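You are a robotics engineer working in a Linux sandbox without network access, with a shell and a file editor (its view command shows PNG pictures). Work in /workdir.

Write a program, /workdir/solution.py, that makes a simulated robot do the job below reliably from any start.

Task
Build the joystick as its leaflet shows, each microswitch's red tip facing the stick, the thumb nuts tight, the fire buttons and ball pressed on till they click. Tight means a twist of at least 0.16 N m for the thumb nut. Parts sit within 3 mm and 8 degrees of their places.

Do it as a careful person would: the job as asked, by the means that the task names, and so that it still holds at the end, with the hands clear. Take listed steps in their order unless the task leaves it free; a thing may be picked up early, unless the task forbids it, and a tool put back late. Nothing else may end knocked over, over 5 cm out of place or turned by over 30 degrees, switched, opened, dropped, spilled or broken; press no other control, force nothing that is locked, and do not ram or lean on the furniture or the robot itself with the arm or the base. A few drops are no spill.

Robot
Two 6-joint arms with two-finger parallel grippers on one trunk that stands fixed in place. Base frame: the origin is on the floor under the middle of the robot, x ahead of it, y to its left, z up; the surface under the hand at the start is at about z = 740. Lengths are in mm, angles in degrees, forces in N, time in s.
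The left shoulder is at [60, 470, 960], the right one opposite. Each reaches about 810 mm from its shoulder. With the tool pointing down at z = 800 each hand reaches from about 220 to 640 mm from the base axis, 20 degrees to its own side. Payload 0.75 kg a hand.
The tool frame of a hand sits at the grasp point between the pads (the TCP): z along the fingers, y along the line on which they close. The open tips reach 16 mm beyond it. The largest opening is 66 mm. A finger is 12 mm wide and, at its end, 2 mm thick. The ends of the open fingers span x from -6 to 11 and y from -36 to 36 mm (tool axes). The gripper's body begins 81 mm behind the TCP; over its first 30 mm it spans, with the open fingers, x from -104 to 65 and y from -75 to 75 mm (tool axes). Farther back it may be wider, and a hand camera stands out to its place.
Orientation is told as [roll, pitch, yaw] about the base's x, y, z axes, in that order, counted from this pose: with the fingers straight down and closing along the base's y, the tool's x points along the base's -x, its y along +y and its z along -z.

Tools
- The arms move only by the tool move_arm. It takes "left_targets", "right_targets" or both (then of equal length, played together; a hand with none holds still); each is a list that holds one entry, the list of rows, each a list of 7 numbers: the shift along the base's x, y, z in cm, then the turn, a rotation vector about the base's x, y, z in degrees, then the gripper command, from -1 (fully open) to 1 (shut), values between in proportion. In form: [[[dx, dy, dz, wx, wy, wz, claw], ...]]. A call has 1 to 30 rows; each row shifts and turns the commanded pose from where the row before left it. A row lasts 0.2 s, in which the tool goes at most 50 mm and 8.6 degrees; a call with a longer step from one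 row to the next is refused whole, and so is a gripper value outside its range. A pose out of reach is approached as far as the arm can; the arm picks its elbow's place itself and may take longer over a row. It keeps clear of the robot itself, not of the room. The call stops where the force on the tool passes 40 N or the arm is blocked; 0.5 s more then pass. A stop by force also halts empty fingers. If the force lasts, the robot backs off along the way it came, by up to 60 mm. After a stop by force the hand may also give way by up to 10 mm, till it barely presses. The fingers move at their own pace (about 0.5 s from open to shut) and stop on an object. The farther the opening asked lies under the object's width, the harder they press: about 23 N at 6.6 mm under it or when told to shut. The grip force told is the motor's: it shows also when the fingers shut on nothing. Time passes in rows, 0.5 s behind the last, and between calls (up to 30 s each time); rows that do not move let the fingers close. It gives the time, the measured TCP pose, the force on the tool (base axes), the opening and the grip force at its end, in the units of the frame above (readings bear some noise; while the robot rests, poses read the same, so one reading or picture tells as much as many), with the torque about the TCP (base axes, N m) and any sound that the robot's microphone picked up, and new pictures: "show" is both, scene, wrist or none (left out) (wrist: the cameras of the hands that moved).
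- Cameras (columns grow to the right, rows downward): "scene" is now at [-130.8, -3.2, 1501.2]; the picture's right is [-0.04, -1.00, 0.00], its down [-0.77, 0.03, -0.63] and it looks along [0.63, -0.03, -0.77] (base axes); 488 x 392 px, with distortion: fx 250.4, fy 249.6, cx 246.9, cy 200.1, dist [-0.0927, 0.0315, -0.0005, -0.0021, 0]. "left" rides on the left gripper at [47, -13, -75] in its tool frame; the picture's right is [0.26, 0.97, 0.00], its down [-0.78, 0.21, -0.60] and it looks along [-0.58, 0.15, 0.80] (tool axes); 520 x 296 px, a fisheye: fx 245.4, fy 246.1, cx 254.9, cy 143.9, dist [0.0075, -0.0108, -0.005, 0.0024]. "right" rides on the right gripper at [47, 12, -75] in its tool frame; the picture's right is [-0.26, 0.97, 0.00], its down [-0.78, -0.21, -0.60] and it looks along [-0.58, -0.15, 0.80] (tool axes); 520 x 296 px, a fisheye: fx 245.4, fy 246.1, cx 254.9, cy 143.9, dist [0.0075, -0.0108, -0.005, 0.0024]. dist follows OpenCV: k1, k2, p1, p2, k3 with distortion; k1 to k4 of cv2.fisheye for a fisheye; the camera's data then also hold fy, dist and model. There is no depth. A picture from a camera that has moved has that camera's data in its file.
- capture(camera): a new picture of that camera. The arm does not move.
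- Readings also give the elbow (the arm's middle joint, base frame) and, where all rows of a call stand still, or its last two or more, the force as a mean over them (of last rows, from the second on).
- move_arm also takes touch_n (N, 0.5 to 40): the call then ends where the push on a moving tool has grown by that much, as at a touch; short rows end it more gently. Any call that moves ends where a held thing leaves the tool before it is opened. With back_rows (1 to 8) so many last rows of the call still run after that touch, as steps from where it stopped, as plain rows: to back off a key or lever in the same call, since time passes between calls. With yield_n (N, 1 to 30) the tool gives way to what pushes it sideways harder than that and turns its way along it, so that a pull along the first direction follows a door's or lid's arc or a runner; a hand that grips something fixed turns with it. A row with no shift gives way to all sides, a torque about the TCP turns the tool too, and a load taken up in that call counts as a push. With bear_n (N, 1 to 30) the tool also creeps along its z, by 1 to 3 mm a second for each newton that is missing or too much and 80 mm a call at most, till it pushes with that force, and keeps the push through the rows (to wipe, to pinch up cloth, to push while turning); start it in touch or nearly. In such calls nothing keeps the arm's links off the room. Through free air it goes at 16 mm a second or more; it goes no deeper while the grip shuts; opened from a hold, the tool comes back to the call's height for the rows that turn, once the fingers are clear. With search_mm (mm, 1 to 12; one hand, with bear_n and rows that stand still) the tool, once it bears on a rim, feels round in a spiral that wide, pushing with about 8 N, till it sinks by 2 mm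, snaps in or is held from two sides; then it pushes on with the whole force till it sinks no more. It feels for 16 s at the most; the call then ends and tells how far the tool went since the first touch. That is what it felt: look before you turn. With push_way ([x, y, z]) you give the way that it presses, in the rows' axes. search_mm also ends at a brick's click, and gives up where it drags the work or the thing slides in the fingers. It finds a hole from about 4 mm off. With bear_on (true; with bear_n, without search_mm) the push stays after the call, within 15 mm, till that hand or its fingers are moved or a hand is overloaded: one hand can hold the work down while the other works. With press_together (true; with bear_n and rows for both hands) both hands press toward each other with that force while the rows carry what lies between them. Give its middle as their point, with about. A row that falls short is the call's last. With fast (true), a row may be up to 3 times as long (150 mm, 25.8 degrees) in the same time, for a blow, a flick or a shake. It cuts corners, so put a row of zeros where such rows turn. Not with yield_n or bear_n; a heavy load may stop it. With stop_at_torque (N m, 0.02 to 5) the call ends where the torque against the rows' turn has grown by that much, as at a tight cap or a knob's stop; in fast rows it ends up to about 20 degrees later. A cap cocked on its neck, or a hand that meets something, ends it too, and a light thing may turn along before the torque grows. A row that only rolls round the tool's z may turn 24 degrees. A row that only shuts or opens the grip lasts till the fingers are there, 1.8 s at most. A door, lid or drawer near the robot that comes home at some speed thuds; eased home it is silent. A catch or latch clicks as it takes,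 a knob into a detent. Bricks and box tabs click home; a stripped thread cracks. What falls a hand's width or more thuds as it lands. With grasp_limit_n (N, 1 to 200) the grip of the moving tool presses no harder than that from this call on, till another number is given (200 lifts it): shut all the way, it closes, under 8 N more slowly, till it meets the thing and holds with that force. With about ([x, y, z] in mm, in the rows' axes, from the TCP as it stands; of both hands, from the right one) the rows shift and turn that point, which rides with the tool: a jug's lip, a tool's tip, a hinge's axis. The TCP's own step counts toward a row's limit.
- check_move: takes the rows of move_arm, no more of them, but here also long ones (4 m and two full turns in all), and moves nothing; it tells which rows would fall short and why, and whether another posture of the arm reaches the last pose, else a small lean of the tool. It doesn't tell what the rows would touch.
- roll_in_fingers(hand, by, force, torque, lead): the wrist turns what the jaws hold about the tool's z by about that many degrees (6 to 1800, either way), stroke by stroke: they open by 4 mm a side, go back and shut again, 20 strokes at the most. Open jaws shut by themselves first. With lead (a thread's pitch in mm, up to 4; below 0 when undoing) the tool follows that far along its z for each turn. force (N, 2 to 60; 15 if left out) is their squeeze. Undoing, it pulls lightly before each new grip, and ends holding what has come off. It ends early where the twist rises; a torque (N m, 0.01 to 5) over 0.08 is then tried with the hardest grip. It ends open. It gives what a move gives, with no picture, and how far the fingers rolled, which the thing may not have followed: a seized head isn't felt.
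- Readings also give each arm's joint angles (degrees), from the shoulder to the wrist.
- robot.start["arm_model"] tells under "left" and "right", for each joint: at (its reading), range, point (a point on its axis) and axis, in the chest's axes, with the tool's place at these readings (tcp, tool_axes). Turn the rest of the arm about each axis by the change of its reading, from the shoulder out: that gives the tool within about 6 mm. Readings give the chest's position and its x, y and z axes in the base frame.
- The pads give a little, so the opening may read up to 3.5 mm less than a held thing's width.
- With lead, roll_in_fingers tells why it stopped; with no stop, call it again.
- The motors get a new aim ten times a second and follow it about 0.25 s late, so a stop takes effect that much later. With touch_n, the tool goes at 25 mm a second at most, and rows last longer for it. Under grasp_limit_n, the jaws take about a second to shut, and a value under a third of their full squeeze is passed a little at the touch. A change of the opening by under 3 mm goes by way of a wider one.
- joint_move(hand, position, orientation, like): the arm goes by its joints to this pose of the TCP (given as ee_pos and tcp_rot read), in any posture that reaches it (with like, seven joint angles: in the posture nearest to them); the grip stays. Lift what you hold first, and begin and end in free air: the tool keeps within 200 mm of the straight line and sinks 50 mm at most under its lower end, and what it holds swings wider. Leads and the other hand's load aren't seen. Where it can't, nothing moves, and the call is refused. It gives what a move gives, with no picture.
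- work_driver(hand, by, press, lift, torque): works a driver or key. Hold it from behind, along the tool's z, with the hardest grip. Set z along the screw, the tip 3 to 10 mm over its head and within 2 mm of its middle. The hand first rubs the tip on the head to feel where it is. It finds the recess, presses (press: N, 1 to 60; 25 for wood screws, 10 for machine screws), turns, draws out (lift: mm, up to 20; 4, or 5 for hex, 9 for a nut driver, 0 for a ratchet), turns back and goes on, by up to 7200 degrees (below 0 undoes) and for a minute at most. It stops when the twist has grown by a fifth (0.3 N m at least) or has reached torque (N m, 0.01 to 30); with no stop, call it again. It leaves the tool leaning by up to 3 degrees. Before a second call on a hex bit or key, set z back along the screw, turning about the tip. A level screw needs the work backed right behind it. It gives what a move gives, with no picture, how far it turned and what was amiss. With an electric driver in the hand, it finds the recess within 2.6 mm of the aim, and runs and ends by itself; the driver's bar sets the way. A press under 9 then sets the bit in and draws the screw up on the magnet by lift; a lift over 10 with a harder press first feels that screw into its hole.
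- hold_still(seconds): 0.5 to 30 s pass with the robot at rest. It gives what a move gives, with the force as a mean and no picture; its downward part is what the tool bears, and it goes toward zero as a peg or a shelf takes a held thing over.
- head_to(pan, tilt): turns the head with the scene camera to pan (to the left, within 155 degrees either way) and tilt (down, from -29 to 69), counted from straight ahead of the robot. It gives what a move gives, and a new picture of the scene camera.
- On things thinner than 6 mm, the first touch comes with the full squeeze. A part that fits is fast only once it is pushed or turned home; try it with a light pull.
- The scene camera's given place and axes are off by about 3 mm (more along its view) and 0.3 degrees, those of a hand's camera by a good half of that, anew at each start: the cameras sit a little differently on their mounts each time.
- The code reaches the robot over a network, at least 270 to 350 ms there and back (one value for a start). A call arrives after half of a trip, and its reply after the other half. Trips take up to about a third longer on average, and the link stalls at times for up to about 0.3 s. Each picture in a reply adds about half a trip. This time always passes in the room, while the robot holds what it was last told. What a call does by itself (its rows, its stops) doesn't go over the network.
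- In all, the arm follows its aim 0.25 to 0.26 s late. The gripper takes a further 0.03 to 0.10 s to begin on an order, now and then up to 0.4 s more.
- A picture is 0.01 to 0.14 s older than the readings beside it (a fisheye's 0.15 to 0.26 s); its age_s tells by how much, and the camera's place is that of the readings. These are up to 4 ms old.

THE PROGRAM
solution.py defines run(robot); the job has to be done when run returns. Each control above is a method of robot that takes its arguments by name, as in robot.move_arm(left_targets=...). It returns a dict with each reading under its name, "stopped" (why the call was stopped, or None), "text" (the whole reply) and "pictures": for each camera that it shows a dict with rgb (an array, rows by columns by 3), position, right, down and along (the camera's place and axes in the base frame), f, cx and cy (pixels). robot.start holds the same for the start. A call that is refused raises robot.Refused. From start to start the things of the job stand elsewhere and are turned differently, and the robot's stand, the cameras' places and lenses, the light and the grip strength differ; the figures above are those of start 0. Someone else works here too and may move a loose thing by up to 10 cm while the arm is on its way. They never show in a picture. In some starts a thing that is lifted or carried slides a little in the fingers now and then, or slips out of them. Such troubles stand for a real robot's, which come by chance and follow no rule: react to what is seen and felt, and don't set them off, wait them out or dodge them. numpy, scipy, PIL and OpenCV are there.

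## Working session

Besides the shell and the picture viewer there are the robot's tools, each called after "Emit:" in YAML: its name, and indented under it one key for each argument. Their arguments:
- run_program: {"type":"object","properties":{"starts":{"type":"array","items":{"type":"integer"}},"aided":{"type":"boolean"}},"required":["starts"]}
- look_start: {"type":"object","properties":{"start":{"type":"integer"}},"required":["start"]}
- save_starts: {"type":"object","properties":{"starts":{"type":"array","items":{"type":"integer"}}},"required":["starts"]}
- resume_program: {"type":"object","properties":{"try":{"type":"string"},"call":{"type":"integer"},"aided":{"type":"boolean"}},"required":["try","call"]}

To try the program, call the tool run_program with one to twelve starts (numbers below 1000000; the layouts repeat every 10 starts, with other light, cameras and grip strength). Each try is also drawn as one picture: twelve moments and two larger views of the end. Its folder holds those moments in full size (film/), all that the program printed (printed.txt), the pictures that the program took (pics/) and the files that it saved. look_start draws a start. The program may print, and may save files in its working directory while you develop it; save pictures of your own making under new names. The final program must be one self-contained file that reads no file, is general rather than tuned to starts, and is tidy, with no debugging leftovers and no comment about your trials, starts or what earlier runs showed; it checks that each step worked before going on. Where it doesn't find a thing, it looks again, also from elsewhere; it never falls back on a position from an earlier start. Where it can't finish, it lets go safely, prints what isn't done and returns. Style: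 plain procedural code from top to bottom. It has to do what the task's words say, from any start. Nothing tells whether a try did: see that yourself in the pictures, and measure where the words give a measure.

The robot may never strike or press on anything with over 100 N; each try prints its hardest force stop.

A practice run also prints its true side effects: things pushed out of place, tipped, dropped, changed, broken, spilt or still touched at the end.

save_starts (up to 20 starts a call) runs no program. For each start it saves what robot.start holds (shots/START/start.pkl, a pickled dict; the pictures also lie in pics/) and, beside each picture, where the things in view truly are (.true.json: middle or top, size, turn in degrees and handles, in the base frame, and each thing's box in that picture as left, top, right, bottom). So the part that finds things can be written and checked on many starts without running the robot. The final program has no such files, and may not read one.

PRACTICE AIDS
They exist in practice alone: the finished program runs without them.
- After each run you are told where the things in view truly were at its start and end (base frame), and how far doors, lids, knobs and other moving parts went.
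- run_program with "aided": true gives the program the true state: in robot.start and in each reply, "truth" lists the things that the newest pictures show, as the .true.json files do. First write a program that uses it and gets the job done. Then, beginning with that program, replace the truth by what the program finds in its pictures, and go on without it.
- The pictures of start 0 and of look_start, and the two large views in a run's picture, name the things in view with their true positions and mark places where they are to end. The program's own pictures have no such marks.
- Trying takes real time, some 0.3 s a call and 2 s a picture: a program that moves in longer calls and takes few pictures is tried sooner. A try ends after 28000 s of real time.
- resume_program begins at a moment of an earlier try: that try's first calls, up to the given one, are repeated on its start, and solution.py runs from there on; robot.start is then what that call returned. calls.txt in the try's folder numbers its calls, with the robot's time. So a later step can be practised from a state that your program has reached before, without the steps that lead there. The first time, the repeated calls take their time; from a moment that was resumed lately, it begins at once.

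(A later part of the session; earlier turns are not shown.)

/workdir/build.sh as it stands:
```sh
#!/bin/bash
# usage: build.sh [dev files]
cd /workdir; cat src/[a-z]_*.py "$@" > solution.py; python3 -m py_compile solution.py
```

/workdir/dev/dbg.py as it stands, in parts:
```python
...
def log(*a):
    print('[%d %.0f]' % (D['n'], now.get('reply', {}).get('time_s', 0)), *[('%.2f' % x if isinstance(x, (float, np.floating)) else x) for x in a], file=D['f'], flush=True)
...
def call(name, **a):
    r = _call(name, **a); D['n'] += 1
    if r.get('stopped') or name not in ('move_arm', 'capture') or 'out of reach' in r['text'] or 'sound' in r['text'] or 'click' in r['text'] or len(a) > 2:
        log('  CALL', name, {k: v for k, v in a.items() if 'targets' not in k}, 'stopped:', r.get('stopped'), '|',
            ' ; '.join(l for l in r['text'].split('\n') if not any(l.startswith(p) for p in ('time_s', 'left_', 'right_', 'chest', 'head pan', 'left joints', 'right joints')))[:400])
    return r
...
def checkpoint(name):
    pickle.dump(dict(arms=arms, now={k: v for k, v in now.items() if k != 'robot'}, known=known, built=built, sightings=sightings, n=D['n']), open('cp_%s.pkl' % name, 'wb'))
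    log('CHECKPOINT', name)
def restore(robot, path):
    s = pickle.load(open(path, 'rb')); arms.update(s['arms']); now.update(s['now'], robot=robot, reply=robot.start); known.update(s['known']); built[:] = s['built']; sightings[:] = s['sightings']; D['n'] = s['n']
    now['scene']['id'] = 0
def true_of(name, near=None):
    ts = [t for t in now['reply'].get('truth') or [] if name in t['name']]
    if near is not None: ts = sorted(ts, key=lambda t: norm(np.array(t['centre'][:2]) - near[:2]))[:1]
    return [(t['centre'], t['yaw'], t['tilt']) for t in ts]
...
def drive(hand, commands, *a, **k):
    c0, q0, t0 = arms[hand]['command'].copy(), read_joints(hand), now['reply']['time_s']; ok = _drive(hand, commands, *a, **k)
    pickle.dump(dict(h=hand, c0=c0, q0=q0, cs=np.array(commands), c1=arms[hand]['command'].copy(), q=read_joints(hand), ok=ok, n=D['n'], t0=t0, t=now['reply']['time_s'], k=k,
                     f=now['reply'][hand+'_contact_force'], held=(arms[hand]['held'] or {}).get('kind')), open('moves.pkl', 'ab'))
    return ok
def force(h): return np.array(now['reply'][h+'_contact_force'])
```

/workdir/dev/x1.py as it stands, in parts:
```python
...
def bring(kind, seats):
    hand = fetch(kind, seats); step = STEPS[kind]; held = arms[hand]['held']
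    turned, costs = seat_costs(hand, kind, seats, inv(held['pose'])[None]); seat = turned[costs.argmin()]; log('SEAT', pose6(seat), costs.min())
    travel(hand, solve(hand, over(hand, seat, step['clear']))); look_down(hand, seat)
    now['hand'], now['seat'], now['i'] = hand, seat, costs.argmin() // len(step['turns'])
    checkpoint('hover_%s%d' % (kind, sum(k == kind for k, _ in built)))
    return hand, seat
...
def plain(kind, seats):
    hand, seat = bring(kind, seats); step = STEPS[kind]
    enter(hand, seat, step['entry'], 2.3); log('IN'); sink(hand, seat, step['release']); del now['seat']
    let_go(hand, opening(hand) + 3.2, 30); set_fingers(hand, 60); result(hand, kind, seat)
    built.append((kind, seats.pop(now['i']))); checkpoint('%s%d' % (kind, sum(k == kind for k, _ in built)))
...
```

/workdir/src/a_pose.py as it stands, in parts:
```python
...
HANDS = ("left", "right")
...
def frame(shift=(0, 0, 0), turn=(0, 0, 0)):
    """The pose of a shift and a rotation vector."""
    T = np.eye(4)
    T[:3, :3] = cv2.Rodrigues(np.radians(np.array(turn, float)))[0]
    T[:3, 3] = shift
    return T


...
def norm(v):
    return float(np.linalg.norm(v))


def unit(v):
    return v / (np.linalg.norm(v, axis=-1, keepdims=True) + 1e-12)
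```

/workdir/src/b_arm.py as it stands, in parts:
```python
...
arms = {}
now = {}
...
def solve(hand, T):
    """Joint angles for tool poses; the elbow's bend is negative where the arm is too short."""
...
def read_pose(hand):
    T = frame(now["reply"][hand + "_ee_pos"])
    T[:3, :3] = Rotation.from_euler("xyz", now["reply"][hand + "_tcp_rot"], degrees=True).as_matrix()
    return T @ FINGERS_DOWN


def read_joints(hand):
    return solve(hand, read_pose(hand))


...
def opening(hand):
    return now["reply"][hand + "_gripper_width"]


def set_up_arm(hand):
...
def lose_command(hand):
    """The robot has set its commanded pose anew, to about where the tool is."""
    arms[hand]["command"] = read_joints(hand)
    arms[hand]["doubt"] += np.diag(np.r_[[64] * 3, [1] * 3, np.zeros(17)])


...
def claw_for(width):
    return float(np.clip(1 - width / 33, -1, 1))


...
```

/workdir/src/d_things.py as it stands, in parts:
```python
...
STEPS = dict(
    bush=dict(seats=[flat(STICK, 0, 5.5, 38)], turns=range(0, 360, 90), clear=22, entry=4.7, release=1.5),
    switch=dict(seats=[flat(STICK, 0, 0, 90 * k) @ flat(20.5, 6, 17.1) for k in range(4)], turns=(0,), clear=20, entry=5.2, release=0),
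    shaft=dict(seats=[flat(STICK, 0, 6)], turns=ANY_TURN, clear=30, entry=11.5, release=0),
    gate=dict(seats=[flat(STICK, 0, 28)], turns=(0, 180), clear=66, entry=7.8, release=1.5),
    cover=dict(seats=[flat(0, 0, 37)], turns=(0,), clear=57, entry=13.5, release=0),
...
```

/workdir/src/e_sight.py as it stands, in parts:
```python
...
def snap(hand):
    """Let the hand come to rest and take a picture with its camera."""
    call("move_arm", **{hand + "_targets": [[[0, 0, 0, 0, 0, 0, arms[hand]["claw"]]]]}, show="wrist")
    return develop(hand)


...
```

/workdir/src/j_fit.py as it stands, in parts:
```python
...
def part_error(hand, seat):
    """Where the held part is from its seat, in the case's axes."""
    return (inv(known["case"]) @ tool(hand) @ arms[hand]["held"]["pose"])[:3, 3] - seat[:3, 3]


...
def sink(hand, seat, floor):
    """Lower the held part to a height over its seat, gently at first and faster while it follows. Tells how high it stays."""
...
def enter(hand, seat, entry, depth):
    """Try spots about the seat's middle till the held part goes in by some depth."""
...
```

```bash
cd /workdir; cat > dev/r6.py <<'E'
def run(robot):
    now.update({"robot": robot, "reply": robot.start})
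    try:
        for hand in HANDS: set_up_arm(hand)
        h = 'right'; arms[h]['claw'] = 1.0
        arms[h]['command'] = np.array([58.42, -42.5, 71.79, -0.6, 55.6, 114.95]); np.set_printoptions(precision=2)
        def go(d, tag=''):
            drive(h, [arms[h]['command'] + d, arms[h]['command'] + d]); q = read_joints(h); p = read_pose(h)[:3, 3]
            log(tag, 'lag', (arms[h]['command'] - q)[1:5], 'q', q[1:3].round(), 'r %.0f z %.0f' % (norm((p - arms[h]['shoulder'])[:2]), p[2]), force(h), now['reply'][h+'_wrist_torque'])
        for i in range(4): go(np.array([0, -3, 0, 0, 3, 0]), 'up')
        call('capture', camera='scene'); log(true_of('case'))
        go(np.array([0, 4, 0, 0, -1, 0]), 'down'); go(np.array([0, 1, 0, 0, -1, 0]), 'down')
        for k in range(5):
            q = read_joints(h); T = read_pose(h); out = unit((T[:3, 3] - arms[h]['shoulder']) * (1, 1, 0))
            go(solve(h, frame(22 * out) @ T) - q + [0, 1, 0, 0, 0, 0], 'out')
            go(np.array([0, -3.5, 0, 0, 1, 0]), 'up'); go(np.array([0, -1.5, 0, 0, 1.5, 0]), 'up')
            go(np.array([0, 4, 0, 0, -1.5, 0]), 'down')
        call('capture', camera='scene'); log(true_of('case'))
    except Exception as e: log(traceback.format_exc())
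E
./build.sh dev/dbg.py dev/r6.py
```

```text
(no output)
```

Emit:
resume_program:
  try: "016_start3"
  call: 35
  aided: true

```text
start 3: the program ran to its end; ended at 133 s after 28 calls; force stops 2, the hardest at 40 N; side effects: js case is still touched; js case does not stay where it was left; picture: runs/018_start3/film.png
truly, at the start (base frame, mm): joystick case middle [364.0, -24.0, 765.0], turned 123.0 degrees; centring bush middle [587.0, 78.0, 746.0], turned 170.0 degrees; microswitch middle [702.0, 300.0, 745.0], turned 24.0 degrees; microswitch middle [377.0, 155.0, 745.0], turned 82.0 degrees; microswitch middle [401.0, 231.0, 745.0], turned -179.0 degrees; microswitch middle [475.0, 304.0, 745.0], turned 56.0 degrees; stick shaft middle [536.0, 191.0, 788.0], turned -65.0 degrees; gate plate middle [500.0, 174.0, 761.0], turned -65.0 degrees; joystick cover middle [653.0, -160.0, 747.0], turned -88.0 degrees; dust washer middle [519.0, 36.0, 745.0], turned 33.0 degrees; thumb nut middle [578.0, -335.0, 747.0], turned 5.0 degrees; fire button middle [447.0, -415.0, 754.0], turned -102.0 degrees; thumb nut middle [666.0, -326.0, 747.0], turned 146.0 degrees; fire button middle [516.0, -48.0, 754.0], turned 130.0 degrees; ball top middle [362.0, -205.0, 756.0], turned -72.0 degrees; parts rest middle [516.0, 181.0, 749.0], turned -65.0 degrees
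truly, at the end (base frame, mm): joystick case middle [413.0, 55.0, 814.0], turned 124.0 degrees; centring bush middle [587.0, 78.0, 746.0], turned 170.0 degrees; microswitch middle [702.0, 300.0, 745.0], turned 24.0 degrees; microswitch middle [377.0, 155.0, 745.0], turned 82.0 degrees; microswitch middle [401.0, 231.0, 745.0], turned -179.0 degrees; microswitch middle [475.0, 304.0, 745.0], turned 56.0 degrees; stick shaft middle [536.0, 191.0, 788.0], turned -65.0 degrees; gate plate middle [500.0, 174.0, 761.0], turned -65.0 degrees; joystick cover middle [653.0, -160.0, 747.0], turned -88.0 degrees; dust washer middle [519.0, 36.0, 745.0], turned 33.0 degrees; thumb nut middle [578.0, -335.0, 747.0], turned 5.0 degrees; fire button middle [447.0, -415.0, 754.0], turned -102.0 degrees; thumb nut middle [666.0, -326.0, 747.0], turned 146.0 degrees; fire button middle [516.0, -48.0, 754.0], turned 130.0 degrees; ball top middle [362.0, -205.0, 756.0], turned -72.0 degrees; parts rest middle [516.0, 181.0, 749.0], turned -65.0 degrees
```

```bash
cd /workdir; cat runs/018*/log.txt | cut -c1-180
```

```text
[1 98] up lag [-3.87 -0.74  0.22 -0.16] q [-42.  73.] r 487 z 809 [ -1.3  -1.6 -13.4] [0.05, 0.11, -0.03]
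[2 99] up lag [-3.91 -0.61  0.19 -0.02] q [-45.  72.] r 485 z 835 [  1.7   3.5 -12.9] [0.05, 0.12, 0.01]
[3 100] up lag [-3.95 -0.56  0.27 -0.08] q [-48.  72.] r 481 z 860 [  0.9   4.2 -12.9] [0.03, 0.08, -0.01]
[4 102] up lag [-3.91 -0.49  0.19 -0.05] q [-51.  72.] r 475 z 886 [  0.9   4.7 -11.7] [0.06, 0.07, -0.04]
[5 102] [([356.0, -39.0, 877.0], 123.0, 2)]
[6 103] down lag [-0.9  -0.43  0.18 -0.89] q [-50.  72.] r 475 z 878 [-6.2 -9.6 -4.1] [-0.37, 0.28, 0.02]
[7 104] down lag [-0.93 -0.48  0.19 -0.81] q [-49.  72.] r 477 z 869 [ -6.2 -11.1  -2.9] [-0.4, 0.28, 0.01]
[8 106] out lag [-1.   -0.77  0.13 -0.3 ] q [-43.  65.] r 497 z 858 [ -9.9 -16.7  -5.2] [0.05, 0.02, -0.01]
[9 107] up lag [-4.2   0.21  0.25 -1.29] q [-44.  64.] r 496 z 866 [  0.   -0.3 -13.6] [0.12, 0.17, 0.02]
[10 108] up lag [-4.17  0.25  0.28 -1.27] q [-45.  64.] r 493 z 879 [ -0.4  -0.5 -14. ] [0.13, 0.12, -0.02]
[11 109] down lag [-0.96  0.35  0.29 -1.09] q [-44.  64.] r 499 z 873 [-0.4 -1.4 -1.5] [-0.39, 0.34, 0.01]
[12 111] out lag [-0.95 -1.01  0.17 -0.22] q [-39.  57.] r 515 z 857 [-11.4 -18.2  -5.7] [0.05, 0.04, 0.03]
[13 112] up lag [-3.77 -0.91  0.32 -0.41] q [-40.  57.] r 513 z 864 [  0.4  -0.5 -12.5] [0.03, 0.02, 0.05]
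[14 113] up lag [-3.89 -0.54  0.21 -0.61] q [-41.  57.] r 511 z 878 [ -2.1  -1.9 -13.3] [0.05, 0.01, 0.0]
[15 114] down lag [-1.19 -0.52  0.12 -0.57] q [-40.  57.] r 514 z 866 [ -8.1 -11.8  -3.2] [-0.39, 0.29, 0.01]
[16 116] out lag [-1.25 -0.46  0.25 -0.51] q [-34.  48.] r 535 z 857 [-13.1 -20.4  -5.6] [0.05, 0.09, -0.03]
[17 117] up lag [-3.87 -0.43  0.16 -0.37] q [-34.  48.] r 534 z 865 [  6.7  11.7 -10.1] [-0.19, 0.28, 0.03]
[18 118] up lag [-3.92 -0.53  0.19  0.09] q [-36.  48.] r 532 z 879 [  7.5  13.8 -10.1] [0.06, 0.06, -0.03]
[19 119] down lag [-1.   -0.33  0.16 -0.84] q [-35.  48.] r 533 z 869 [ -7.3 -12.8  -3.7] [-0.32, 0.37, -0.03]
[20 121] out lag [-1.45 -0.18  0.24 -0.57] q [-27.  36.] r 554 z 856 [-14.7 -24.9  -6.7] [0.05, 0.05, -0.02]
[21 123]   CALL move_arm {} stopped: stopped in row 2 (right hand): the force on the tool passed its limit at 40 N (the readings are from after the stop); the commanded pose is now
[21 123] up lag [0. 0. 0. 0.] q [-27.  36.] r 551 z 856 [ 6.   8.7 -1.2] [-0.36, 0.37, 0.0]
[22 124] up lag [-1.49 -0.05 -0.02 -0.2 ] q [-27.  36.] r 545 z 856 [-6.2 -9.7 -9.9] [0.09, 0.07, -0.01]
[23 125] down lag [ 0.7  -0.09  0.01 -0.52] q [-26.  36.] r 545 z 838 [-2.4 -5.  -2.9] [-0.26, 0.37, -0.02]
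[24 129] out lag [ 0.07 -0.38  0.13 -0.45] q [-15.  19.] r 581 z 819 [-10.8 -17.1  -2.8] [-0.34, 0.4, -0.02]
[25 130] up lag [-3.18  0.52  0.1  -0.71] q [-15.  18.] r 584 z 826 [ -3.   -5.2 -12. ] [-0.01, 0.05, 0.0]
[26 131] up lag [-4.72  1.51  0.07 -0.98] q [-15.  17.] r 587 z 831 [  1.3   2.1 -14.2] [0.07, 0.12, -0.05]
[27 132]   CALL move_arm {} stopped: stopped in row 3 (right hand): the force on the tool passed its limit at 40 N (the readings are from after the stop); the commanded pose is now
[27 132] down lag [0. 0. 0. 0.] q [-15.  18.] r 587 z 826 [ 6.2  9.5 -2.5] [-0.23, 0.29, -0.01]
[28 132] [([413.0, 55.0, 814.0], 124.0, 5)]
```

```bash
cd /workdir
grep CHECK runs/016_start3/log.txt; cat > dev/r6.py <<'E'
def screw(hand, seat):
    for i in range(4):
        r = call('roll_in_fingers', hand=hand, by=900, force=15, torque=0.2, lead=0.8); log('rolled', part_error(hand, seat), opening(hand), r['text'][:600] if i == 0 else '')
        lose_command(hand); arms[hand]['claw'] = claw_for(opening(hand)); snap(hand); log(true_of('case'), true_of('nut'))
def run(robot):
    try:
        restore(robot, '/workdir/runs/016_start3/cp_ready.pkl')
        plain('cover', list(STEPS['cover']['seats']))
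        seats = list(STEPS['nut']['seats']); hand, seat = bring('nut', seats)
        enter(hand, seat, 10, 1.5); sink(hand, seat, 0); checkpoint('nut_on'); snap(hand); screw(hand, seat)
    except Exception as e: log(traceback.format_exc())
E
./build.sh dev/dbg.py dev/x1.py dev/r6.py
```

```text
[61 177] CHECKPOINT ready
```

```bash
cd /workdir && ls && wc -l src/*.py dev/*.py && cat build.sh
```

```text
__pycache__
build.sh
dev
pics
runs
shots
solution.py
src
start0
tmp
    74 src/a_pose.py
   213 src/b_arm.py
   194 src/c_edge.py
   100 src/d_things.py
   141 src/e_sight.py
   195 src/f_room.py
   105 src/g_plan.py
   134 src/h_take.py
    68 src/i_setup.py
    87 src/j_fit.py
    45 dev/arm0.py
    28 dev/base.py
    46 dev/calib.py
    59 dev/dbg.py
    32 dev/e1.py
    41 dev/e2.py
    15 dev/e3.py
    10 dev/errs.py
    22 dev/f1.py
     7 dev/f2.py
    53 dev/f3.py
    16 dev/fake.py
    24 dev/k1.py
    22 dev/k2.py
    12 dev/k3.py
    18 dev/lay.py
    20 dev/lib.py
    35 dev/m1.py
    24 dev/m2.py
    46 dev/m3.py
     7 dev/m4.py
    18 dev/mont.py
    13 dev/mv.py
    13 dev/mv2.py
    28 dev/mv3.py
     6 dev/mv4.py
     9 dev/o1.py
    10 dev/o2.py
    31 dev/r1.py
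    13 dev/r2.py
    40 dev/r3.py
    24 dev/r4.py
     7 dev/r5.py
    11 dev/r6.py
    61 dev/shape.py
    26 dev/show.py
    33 dev/t1.py
    22 dev/t2.py
   209 dev/track.py
    14 dev/u1.py
     6 dev/u2.py
    16 dev/v1.py
    11 dev/v2.py
    37 dev/v3.py
    12 dev/v4.py
    19 dev/vis0.py
    36 dev/x1.py
  2618 total
#!/bin/bash
# usage: build.sh [dev files]
cd /workdir; cat src/[a-z]_*.py "$@" > solution.py; python3 -m py_compile solution.py
```

```bash
cd /workdir && cat src/a_pose.py src/b_arm.py
```

```text
"""Builds the joystick of the leaflet. Lengths are in mm, angles in degrees, poses 4 x 4 in the base frame."""
import itertools

import cv2
import numpy as np
from scipy.optimize import least_squares
from scipy.spatial.transform import Rotation

TABLE = 740.0
HANDS = ("left", "right")
UP = np.array([0.0, 0.0, 1.0])


class Trouble(Exception):
    """A step did not work."""


# ------------------------------------------------------------------------------------------ poses

def frame(shift=(0, 0, 0), turn=(0, 0, 0)):
    """The pose of a shift and a rotation vector."""
    T = np.eye(4)
    T[:3, :3] = cv2.Rodrigues(np.radians(np.array(turn, float)))[0]
    T[:3, 3] = shift
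    return T


def flat(x, y, z=0.0, yaw=0.0):
    return frame((x, y, z), (0, 0, yaw))


def inv(T):
    out = np.eye(4)
    out[:3, :3] = T[:3, :3].T
    out[:3, 3] = -T[:3, :3].T @ T[:3, 3]
    return out


def apply(T, points):
    return np.asarray(points, float) @ T[:3, :3].T + T[:3, 3]


def turn_of(T):
    return Rotation.from_matrix(T[:3, :3]).as_rotvec(degrees=True)


def six(T):
    return np.r_[T[:3, 3], turn_of(T)]


def yaw_of(T):
    return np.degrees(np.arctan2(T[1, 0], T[0, 0]))


def tilt_of(T):
    return np.degrees(np.arccos(np.clip(T[2, 2], -1, 1)))


def raised(T, height):
    return flat(0, 0, height) @ T


def wrap(angle):
    return (angle + 180) % 360 - 180


def norm(v):
    return float(np.linalg.norm(v))


def unit(v):
    return v / (np.linalg.norm(v, axis=-1, keepdims=True) + 1e-12)


# ------------------------------------------------------------------------------------------- arms
# An arm's six angles: heading, pitch of the upper arm, elbow bend, forearm roll, wrist bend, tool roll.

FRICTION = np.array([0.15, 1.3, 0.45, 0.14, 0.24, 0.19])   # how far a joint trails its command
SOFTNESS = np.array([0.3, 0.3, 0.15, 0.55, 0.55, 0.55])    # how far it gives way, degrees per N m
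FINGERS_DOWN = np.diag([-1.0, 1.0, -1.0, 1.0])
TIP = (4.2, 0.0, 16.0)   # the middle between the fingertips, in the tool frame
arms = {}
now = {}


def spin(axis, angle):
    """Rotation matrices about one of the axes, for an array of angles."""
    c, s = np.cos(np.radians(angle)), np.sin(np.radians(angle))
    i, j = (axis + 1) % 3, (axis + 2) % 3
    R = np.zeros(np.shape(angle) + (3, 3))
    R[..., axis, axis], R[..., i, i], R[..., j, j], R[..., i, j], R[..., j, i] = 1, c, c, -s, s
    return R


def links(hand, q):
    """Elbow, wrist and tool pose at joint angles q (one set or many)."""
    arm, q = arms[hand], np.asarray(q, float)
    upper = spin(2, q[..., 0]) @ spin(1, q[..., 1])
    fore = upper @ spin(1, q[..., 2])
    R = fore @ spin(0, q[..., 3]) @ spin(1, q[..., 4]) @ spin(0, q[..., 5]) @ spin(1, 90.0)
    elbow = arm["shoulder"] + arm["lengths"][0] * upper[..., 0]
    wrist = elbow + arm["lengths"][1] * fore[..., 0]
    T = np.zeros(q.shape[:-1] + (4, 4))
    T[..., :3, :3], T[..., :3, 3], T[..., 3, 3] = R, wrist + arm["lengths"][2] * R[..., 2], 1
    return elbow, wrist, T


def forward(hand, q):
    return links(hand, q)[2]


def solve(hand, T):
    """Joint angles for tool poses; the elbow's bend is negative where the arm is too short."""
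    a, b, c = arms[hand]["lengths"]
    v = T[..., :3, 3] - c * T[..., :3, 2] - arms[hand]["shoulder"]
    span = np.linalg.norm(v, axis=-1)
    bend = np.arccos(np.clip((span**2 - a * a - b * b) / (2 * a * b), -1, 1))
    heading = np.degrees(np.arctan2(v[..., 1], v[..., 0]))
    pitch = np.degrees(-np.arcsin(v[..., 2] / span) - np.arctan2(b * np.sin(bend), a + b * np.cos(bend)))
    bend = np.degrees(bend)
    M = np.swapaxes(spin(2, heading) @ spin(1, pitch + bend), -1, -2) @ T[..., :3, :3] @ spin(1, -90.0)
    wrist = np.degrees([np.arctan2(M[..., 1, 0], -M[..., 2, 0]), np.arccos(np.clip(M[..., 0, 0], -1, 1)),
                        np.arctan2(M[..., 0, 1], M[..., 0, 2])])
    return np.stack([heading, pitch, bend - np.maximum(span - a - b, 0), *wrist], -1)


def jacobian(hand, q, point=(0, 0, 0)):
    """Shift of a point that rides with the tool, and turn of the tool, per degree of each joint."""
    T = forward(hand, q + np.vstack([np.zeros(6), 0.01 * np.eye(6)]))
    return np.array([np.r_[apply(M, point) - apply(T[0], point), turn_of(M @ inv(T[0]))] for M in T[1:]]).T / 0.01


def read_pose(hand):
    T = frame(now["reply"][hand + "_ee_pos"])
    T[:3, :3] = Rotation.from_euler("xyz", now["reply"][hand + "_tcp_rot"], degrees=True).as_matrix()
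    return T @ FINGERS_DOWN


def read_joints(hand):
    return solve(hand, read_pose(hand))


def joints(hand):
    """The true joint angles: the motors' readings plus their calibrated offsets."""
    return read_joints(hand) + arms[hand]["offset"]


def tool(hand):
    return forward(hand, joints(hand))


def opening(hand):
    return now["reply"][hand + "_gripper_width"]


def set_up_arm(hand):
    start = now["robot"].start
    model = start["arm_model"][hand]
    point = np.array(model["point"] + [model["tcp"]])[[1, 3, 5, 7]]
    arms[hand] = arm = dict(shoulder=point[0] + np.round(start["chest position"], -1), side=np.sign(point[0, 1]),
                            lengths=np.linalg.norm(np.diff(point, axis=0), axis=1), offset=np.zeros(6), claw=-1.0, held=None)
    arm["causes"] = np.r_[5, 5, 0, 0, 2, FRICTION, np.zeros(6)]
    arm["doubt"] = np.diag(np.r_[np.zeros(6), 25, 25, 1, 1, 4, np.square(0.3 * FRICTION), np.full(6, 0.04)])
    lose_command(hand)
    limits = np.delete(np.array(model["range"]), 2, 0)
    zero = (arm["command"] - np.delete(model["at"], 2)) * [0, 1, 1, 0, 1, 0]
    arm["low"], arm["high"] = limits[:, 0] + zero, limits[:, 1] + zero
    arm["low"][2], arm["low"][4] = 12, 8


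def slack(hand, q):
    """How many degrees true joint angles keep from the nearest limit."""
    arm = arms[hand]
    reading = q - arm["offset"]
    return np.minimum(reading - arm["low"], arm["high"] - reading).min(-1)


def call(name, **arguments):
    now["reply"] = {**now["reply"], **getattr(now["robot"], name)(**arguments)}
    return now["reply"]


def drive(hand, commands, pace=1.0, **options):
    """Play commanded joint angles, in rows short enough for the arm. Tells whether they all ran."""
    arm = arms[hand]
    rows = []
    for q in np.clip(commands, arm["low"] - 3, arm["high"] - 0.2):
        longest = [12, 12, np.clip((min(q[2], arm["command"][2]) - 25) / 4, 1.5, 12), 12, 12, 12]
        for count in range(1 + int(np.abs((q - arm["command"]) / longest).max()), 400):
            T = forward(hand, np.linspace(arm["command"], q, count + 1))
            shift = np.diff(T[:, :3, 3], axis=0)
            turn = Rotation.from_matrix(T[1:, :3, :3] @ np.swapaxes(T[:-1, :3, :3], 1, 2)).as_rotvec(degrees=True)
            if np.linalg.norm(shift, axis=1).max() < 40 * pace and np.linalg.norm(turn, axis=1).max() < 8.4:
                break
        rows += np.c_[shift / 10, turn, np.full(count, arm["claw"])].tolist()
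        arm["command"] = q
    for first in range(0, len(rows), 30):
        reply = call("move_arm", **{hand + "_targets": [rows[first:first + 30]]}, **options)
        if reply["stopped"] or "out of reach" in reply["text"]:
            lose_command(hand)
            return False
    return True


def lag_terms(hand, q, way):
    """How far each joint trails its command per unit of each cause: weights on the links, friction, drift."""
    here, there = (np.c_[elbow[:, 2], wrist[:, 2], 100 * T[:, 2, :3]] for elbow, wrist, T in (links(hand, [q]), links(hand, q + np.eye(6))))
    return np.c_[0.057 * SOFTNESS[:, None] * (there - here), np.diag(way), np.eye(6)]


def learn_lag(hand, way, travelled):
    """After a move through free air, refine the causes of lag and the commanded pose, as a Kalman filter does."""
    arm, q = arms[hand], read_joints(hand)
    per_offset = np.linalg.inv(jacobian(hand, q))
    per_offset[:, 3:] = per_offset[:, 3:] @ read_pose(hand)[:3, :3]
    H = np.c_[-per_offset, lag_terms(hand, q, way)]
    P = arm["doubt"] + np.diag(np.r_[np.zeros(17), 0.002 + 0.01 * np.minimum(travelled, 3)])
    gain = P @ H.T @ np.linalg.inv(H @ P @ H.T + np.diag(np.where(way, 0.1, 3 * FRICTION) ** 2))
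    change = gain @ (arm["command"] - q - H[:, 6:] @ arm["causes"])
    arm["command"] = arm["command"] + per_offset @ change[:6]
    arm["causes"], arm["doubt"] = arm["causes"] + change[6:], P - gain @ H @ P


def lose_command(hand):
    """The robot has set its commanded pose anew, to about where the tool is."""
    arms[hand]["command"] = read_joints(hand)
    arms[hand]["doubt"] += np.diag(np.r_[[64] * 3, [1] * 3, np.zeros(17)])


def step_to(hand, path, free=True, **options):
    """Go through true joint angles, each joint led by its lag."""
    arm = arms[hand]
    path = np.vstack([read_joints(hand), np.atleast_2d(path) - arm["offset"]])
    way, commands = np.zeros(6), []
    for before, q in zip(path, path[1:]):
        turns = np.where(np.abs(q - before) > 0.02, np.sign(q - before), way)
        led = [before] * bool(turns[1] != way[1] and np.abs(q - before).max() > 0.6)
        led += list(np.linspace(before, q, 2 + int(abs(q[2] - before[2]) / 15))[1:])
        commands += [angles + lag_terms(hand, angles, turns) @ arm["causes"] for angles in led]
        way = turns
    if not drive(hand, commands + commands[-1:], **options):
        return False
    if free:
        learn_lag(hand, way, np.ptp(path, axis=0))
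    return True


def glide(hand, goal, **options):
    """Go to a tool pose along a straight line."""
    start = tool(hand)
    change = six(inv(start) @ goal)
    count = 1 + int(norm(change[:3]) / 15)
    path = solve(hand, np.array([start @ frame(*np.split(change * k / count, 2)) for k in range(1, count + 1)]))
    path[:, 2] = np.maximum(path[:, 2], 8)
    return step_to(hand, path, **options)


def settle(hand, goal, within=0.6, point=TIP, tries=4):
    """Bring a point that rides with the tool to its place in the goal pose; the wrist makes the small amends."""
    for _ in range(tries):
        q = joints(hand)
        T = forward(hand, q)
        error = np.r_[apply(goal, point) - apply(T, point), turn_of(goal @ inv(T))]
        if norm(error[:2]) < within and abs(error[2]) < 0.4 + within and norm(error[3:]) < 0.6 + within:
            return True
        wanted = solve(hand, goal) - q
        free = np.abs(wanted) > [0.3, 0, 0.4, 0, 0, 0]
        free[1] = free[2] or abs(error[2]) > 0.7
        weight = np.array([1, 1, 1, 0.2, 0.2, 1])
        change = np.zeros(6)
        change[free] = np.linalg.lstsq(jacobian(hand, q, point)[:, free] * weight[:, None], error * weight, rcond=None)[0]
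        step_to(hand, q + (wanted if np.abs(wanted).max() > 2 else change))
    return False


def claw_for(width):
    return float(np.clip(1 - width / 33, -1, 1))


def set_fingers(hand, width):
    """Open or shut the fingers, with the arm at ease."""
    if arms[hand]["held"]:
        step_to(hand, joints(hand), free=False)
    arms[hand]["claw"] = claw_for(width)
    drive(hand, [arms[hand]["command"]])
```

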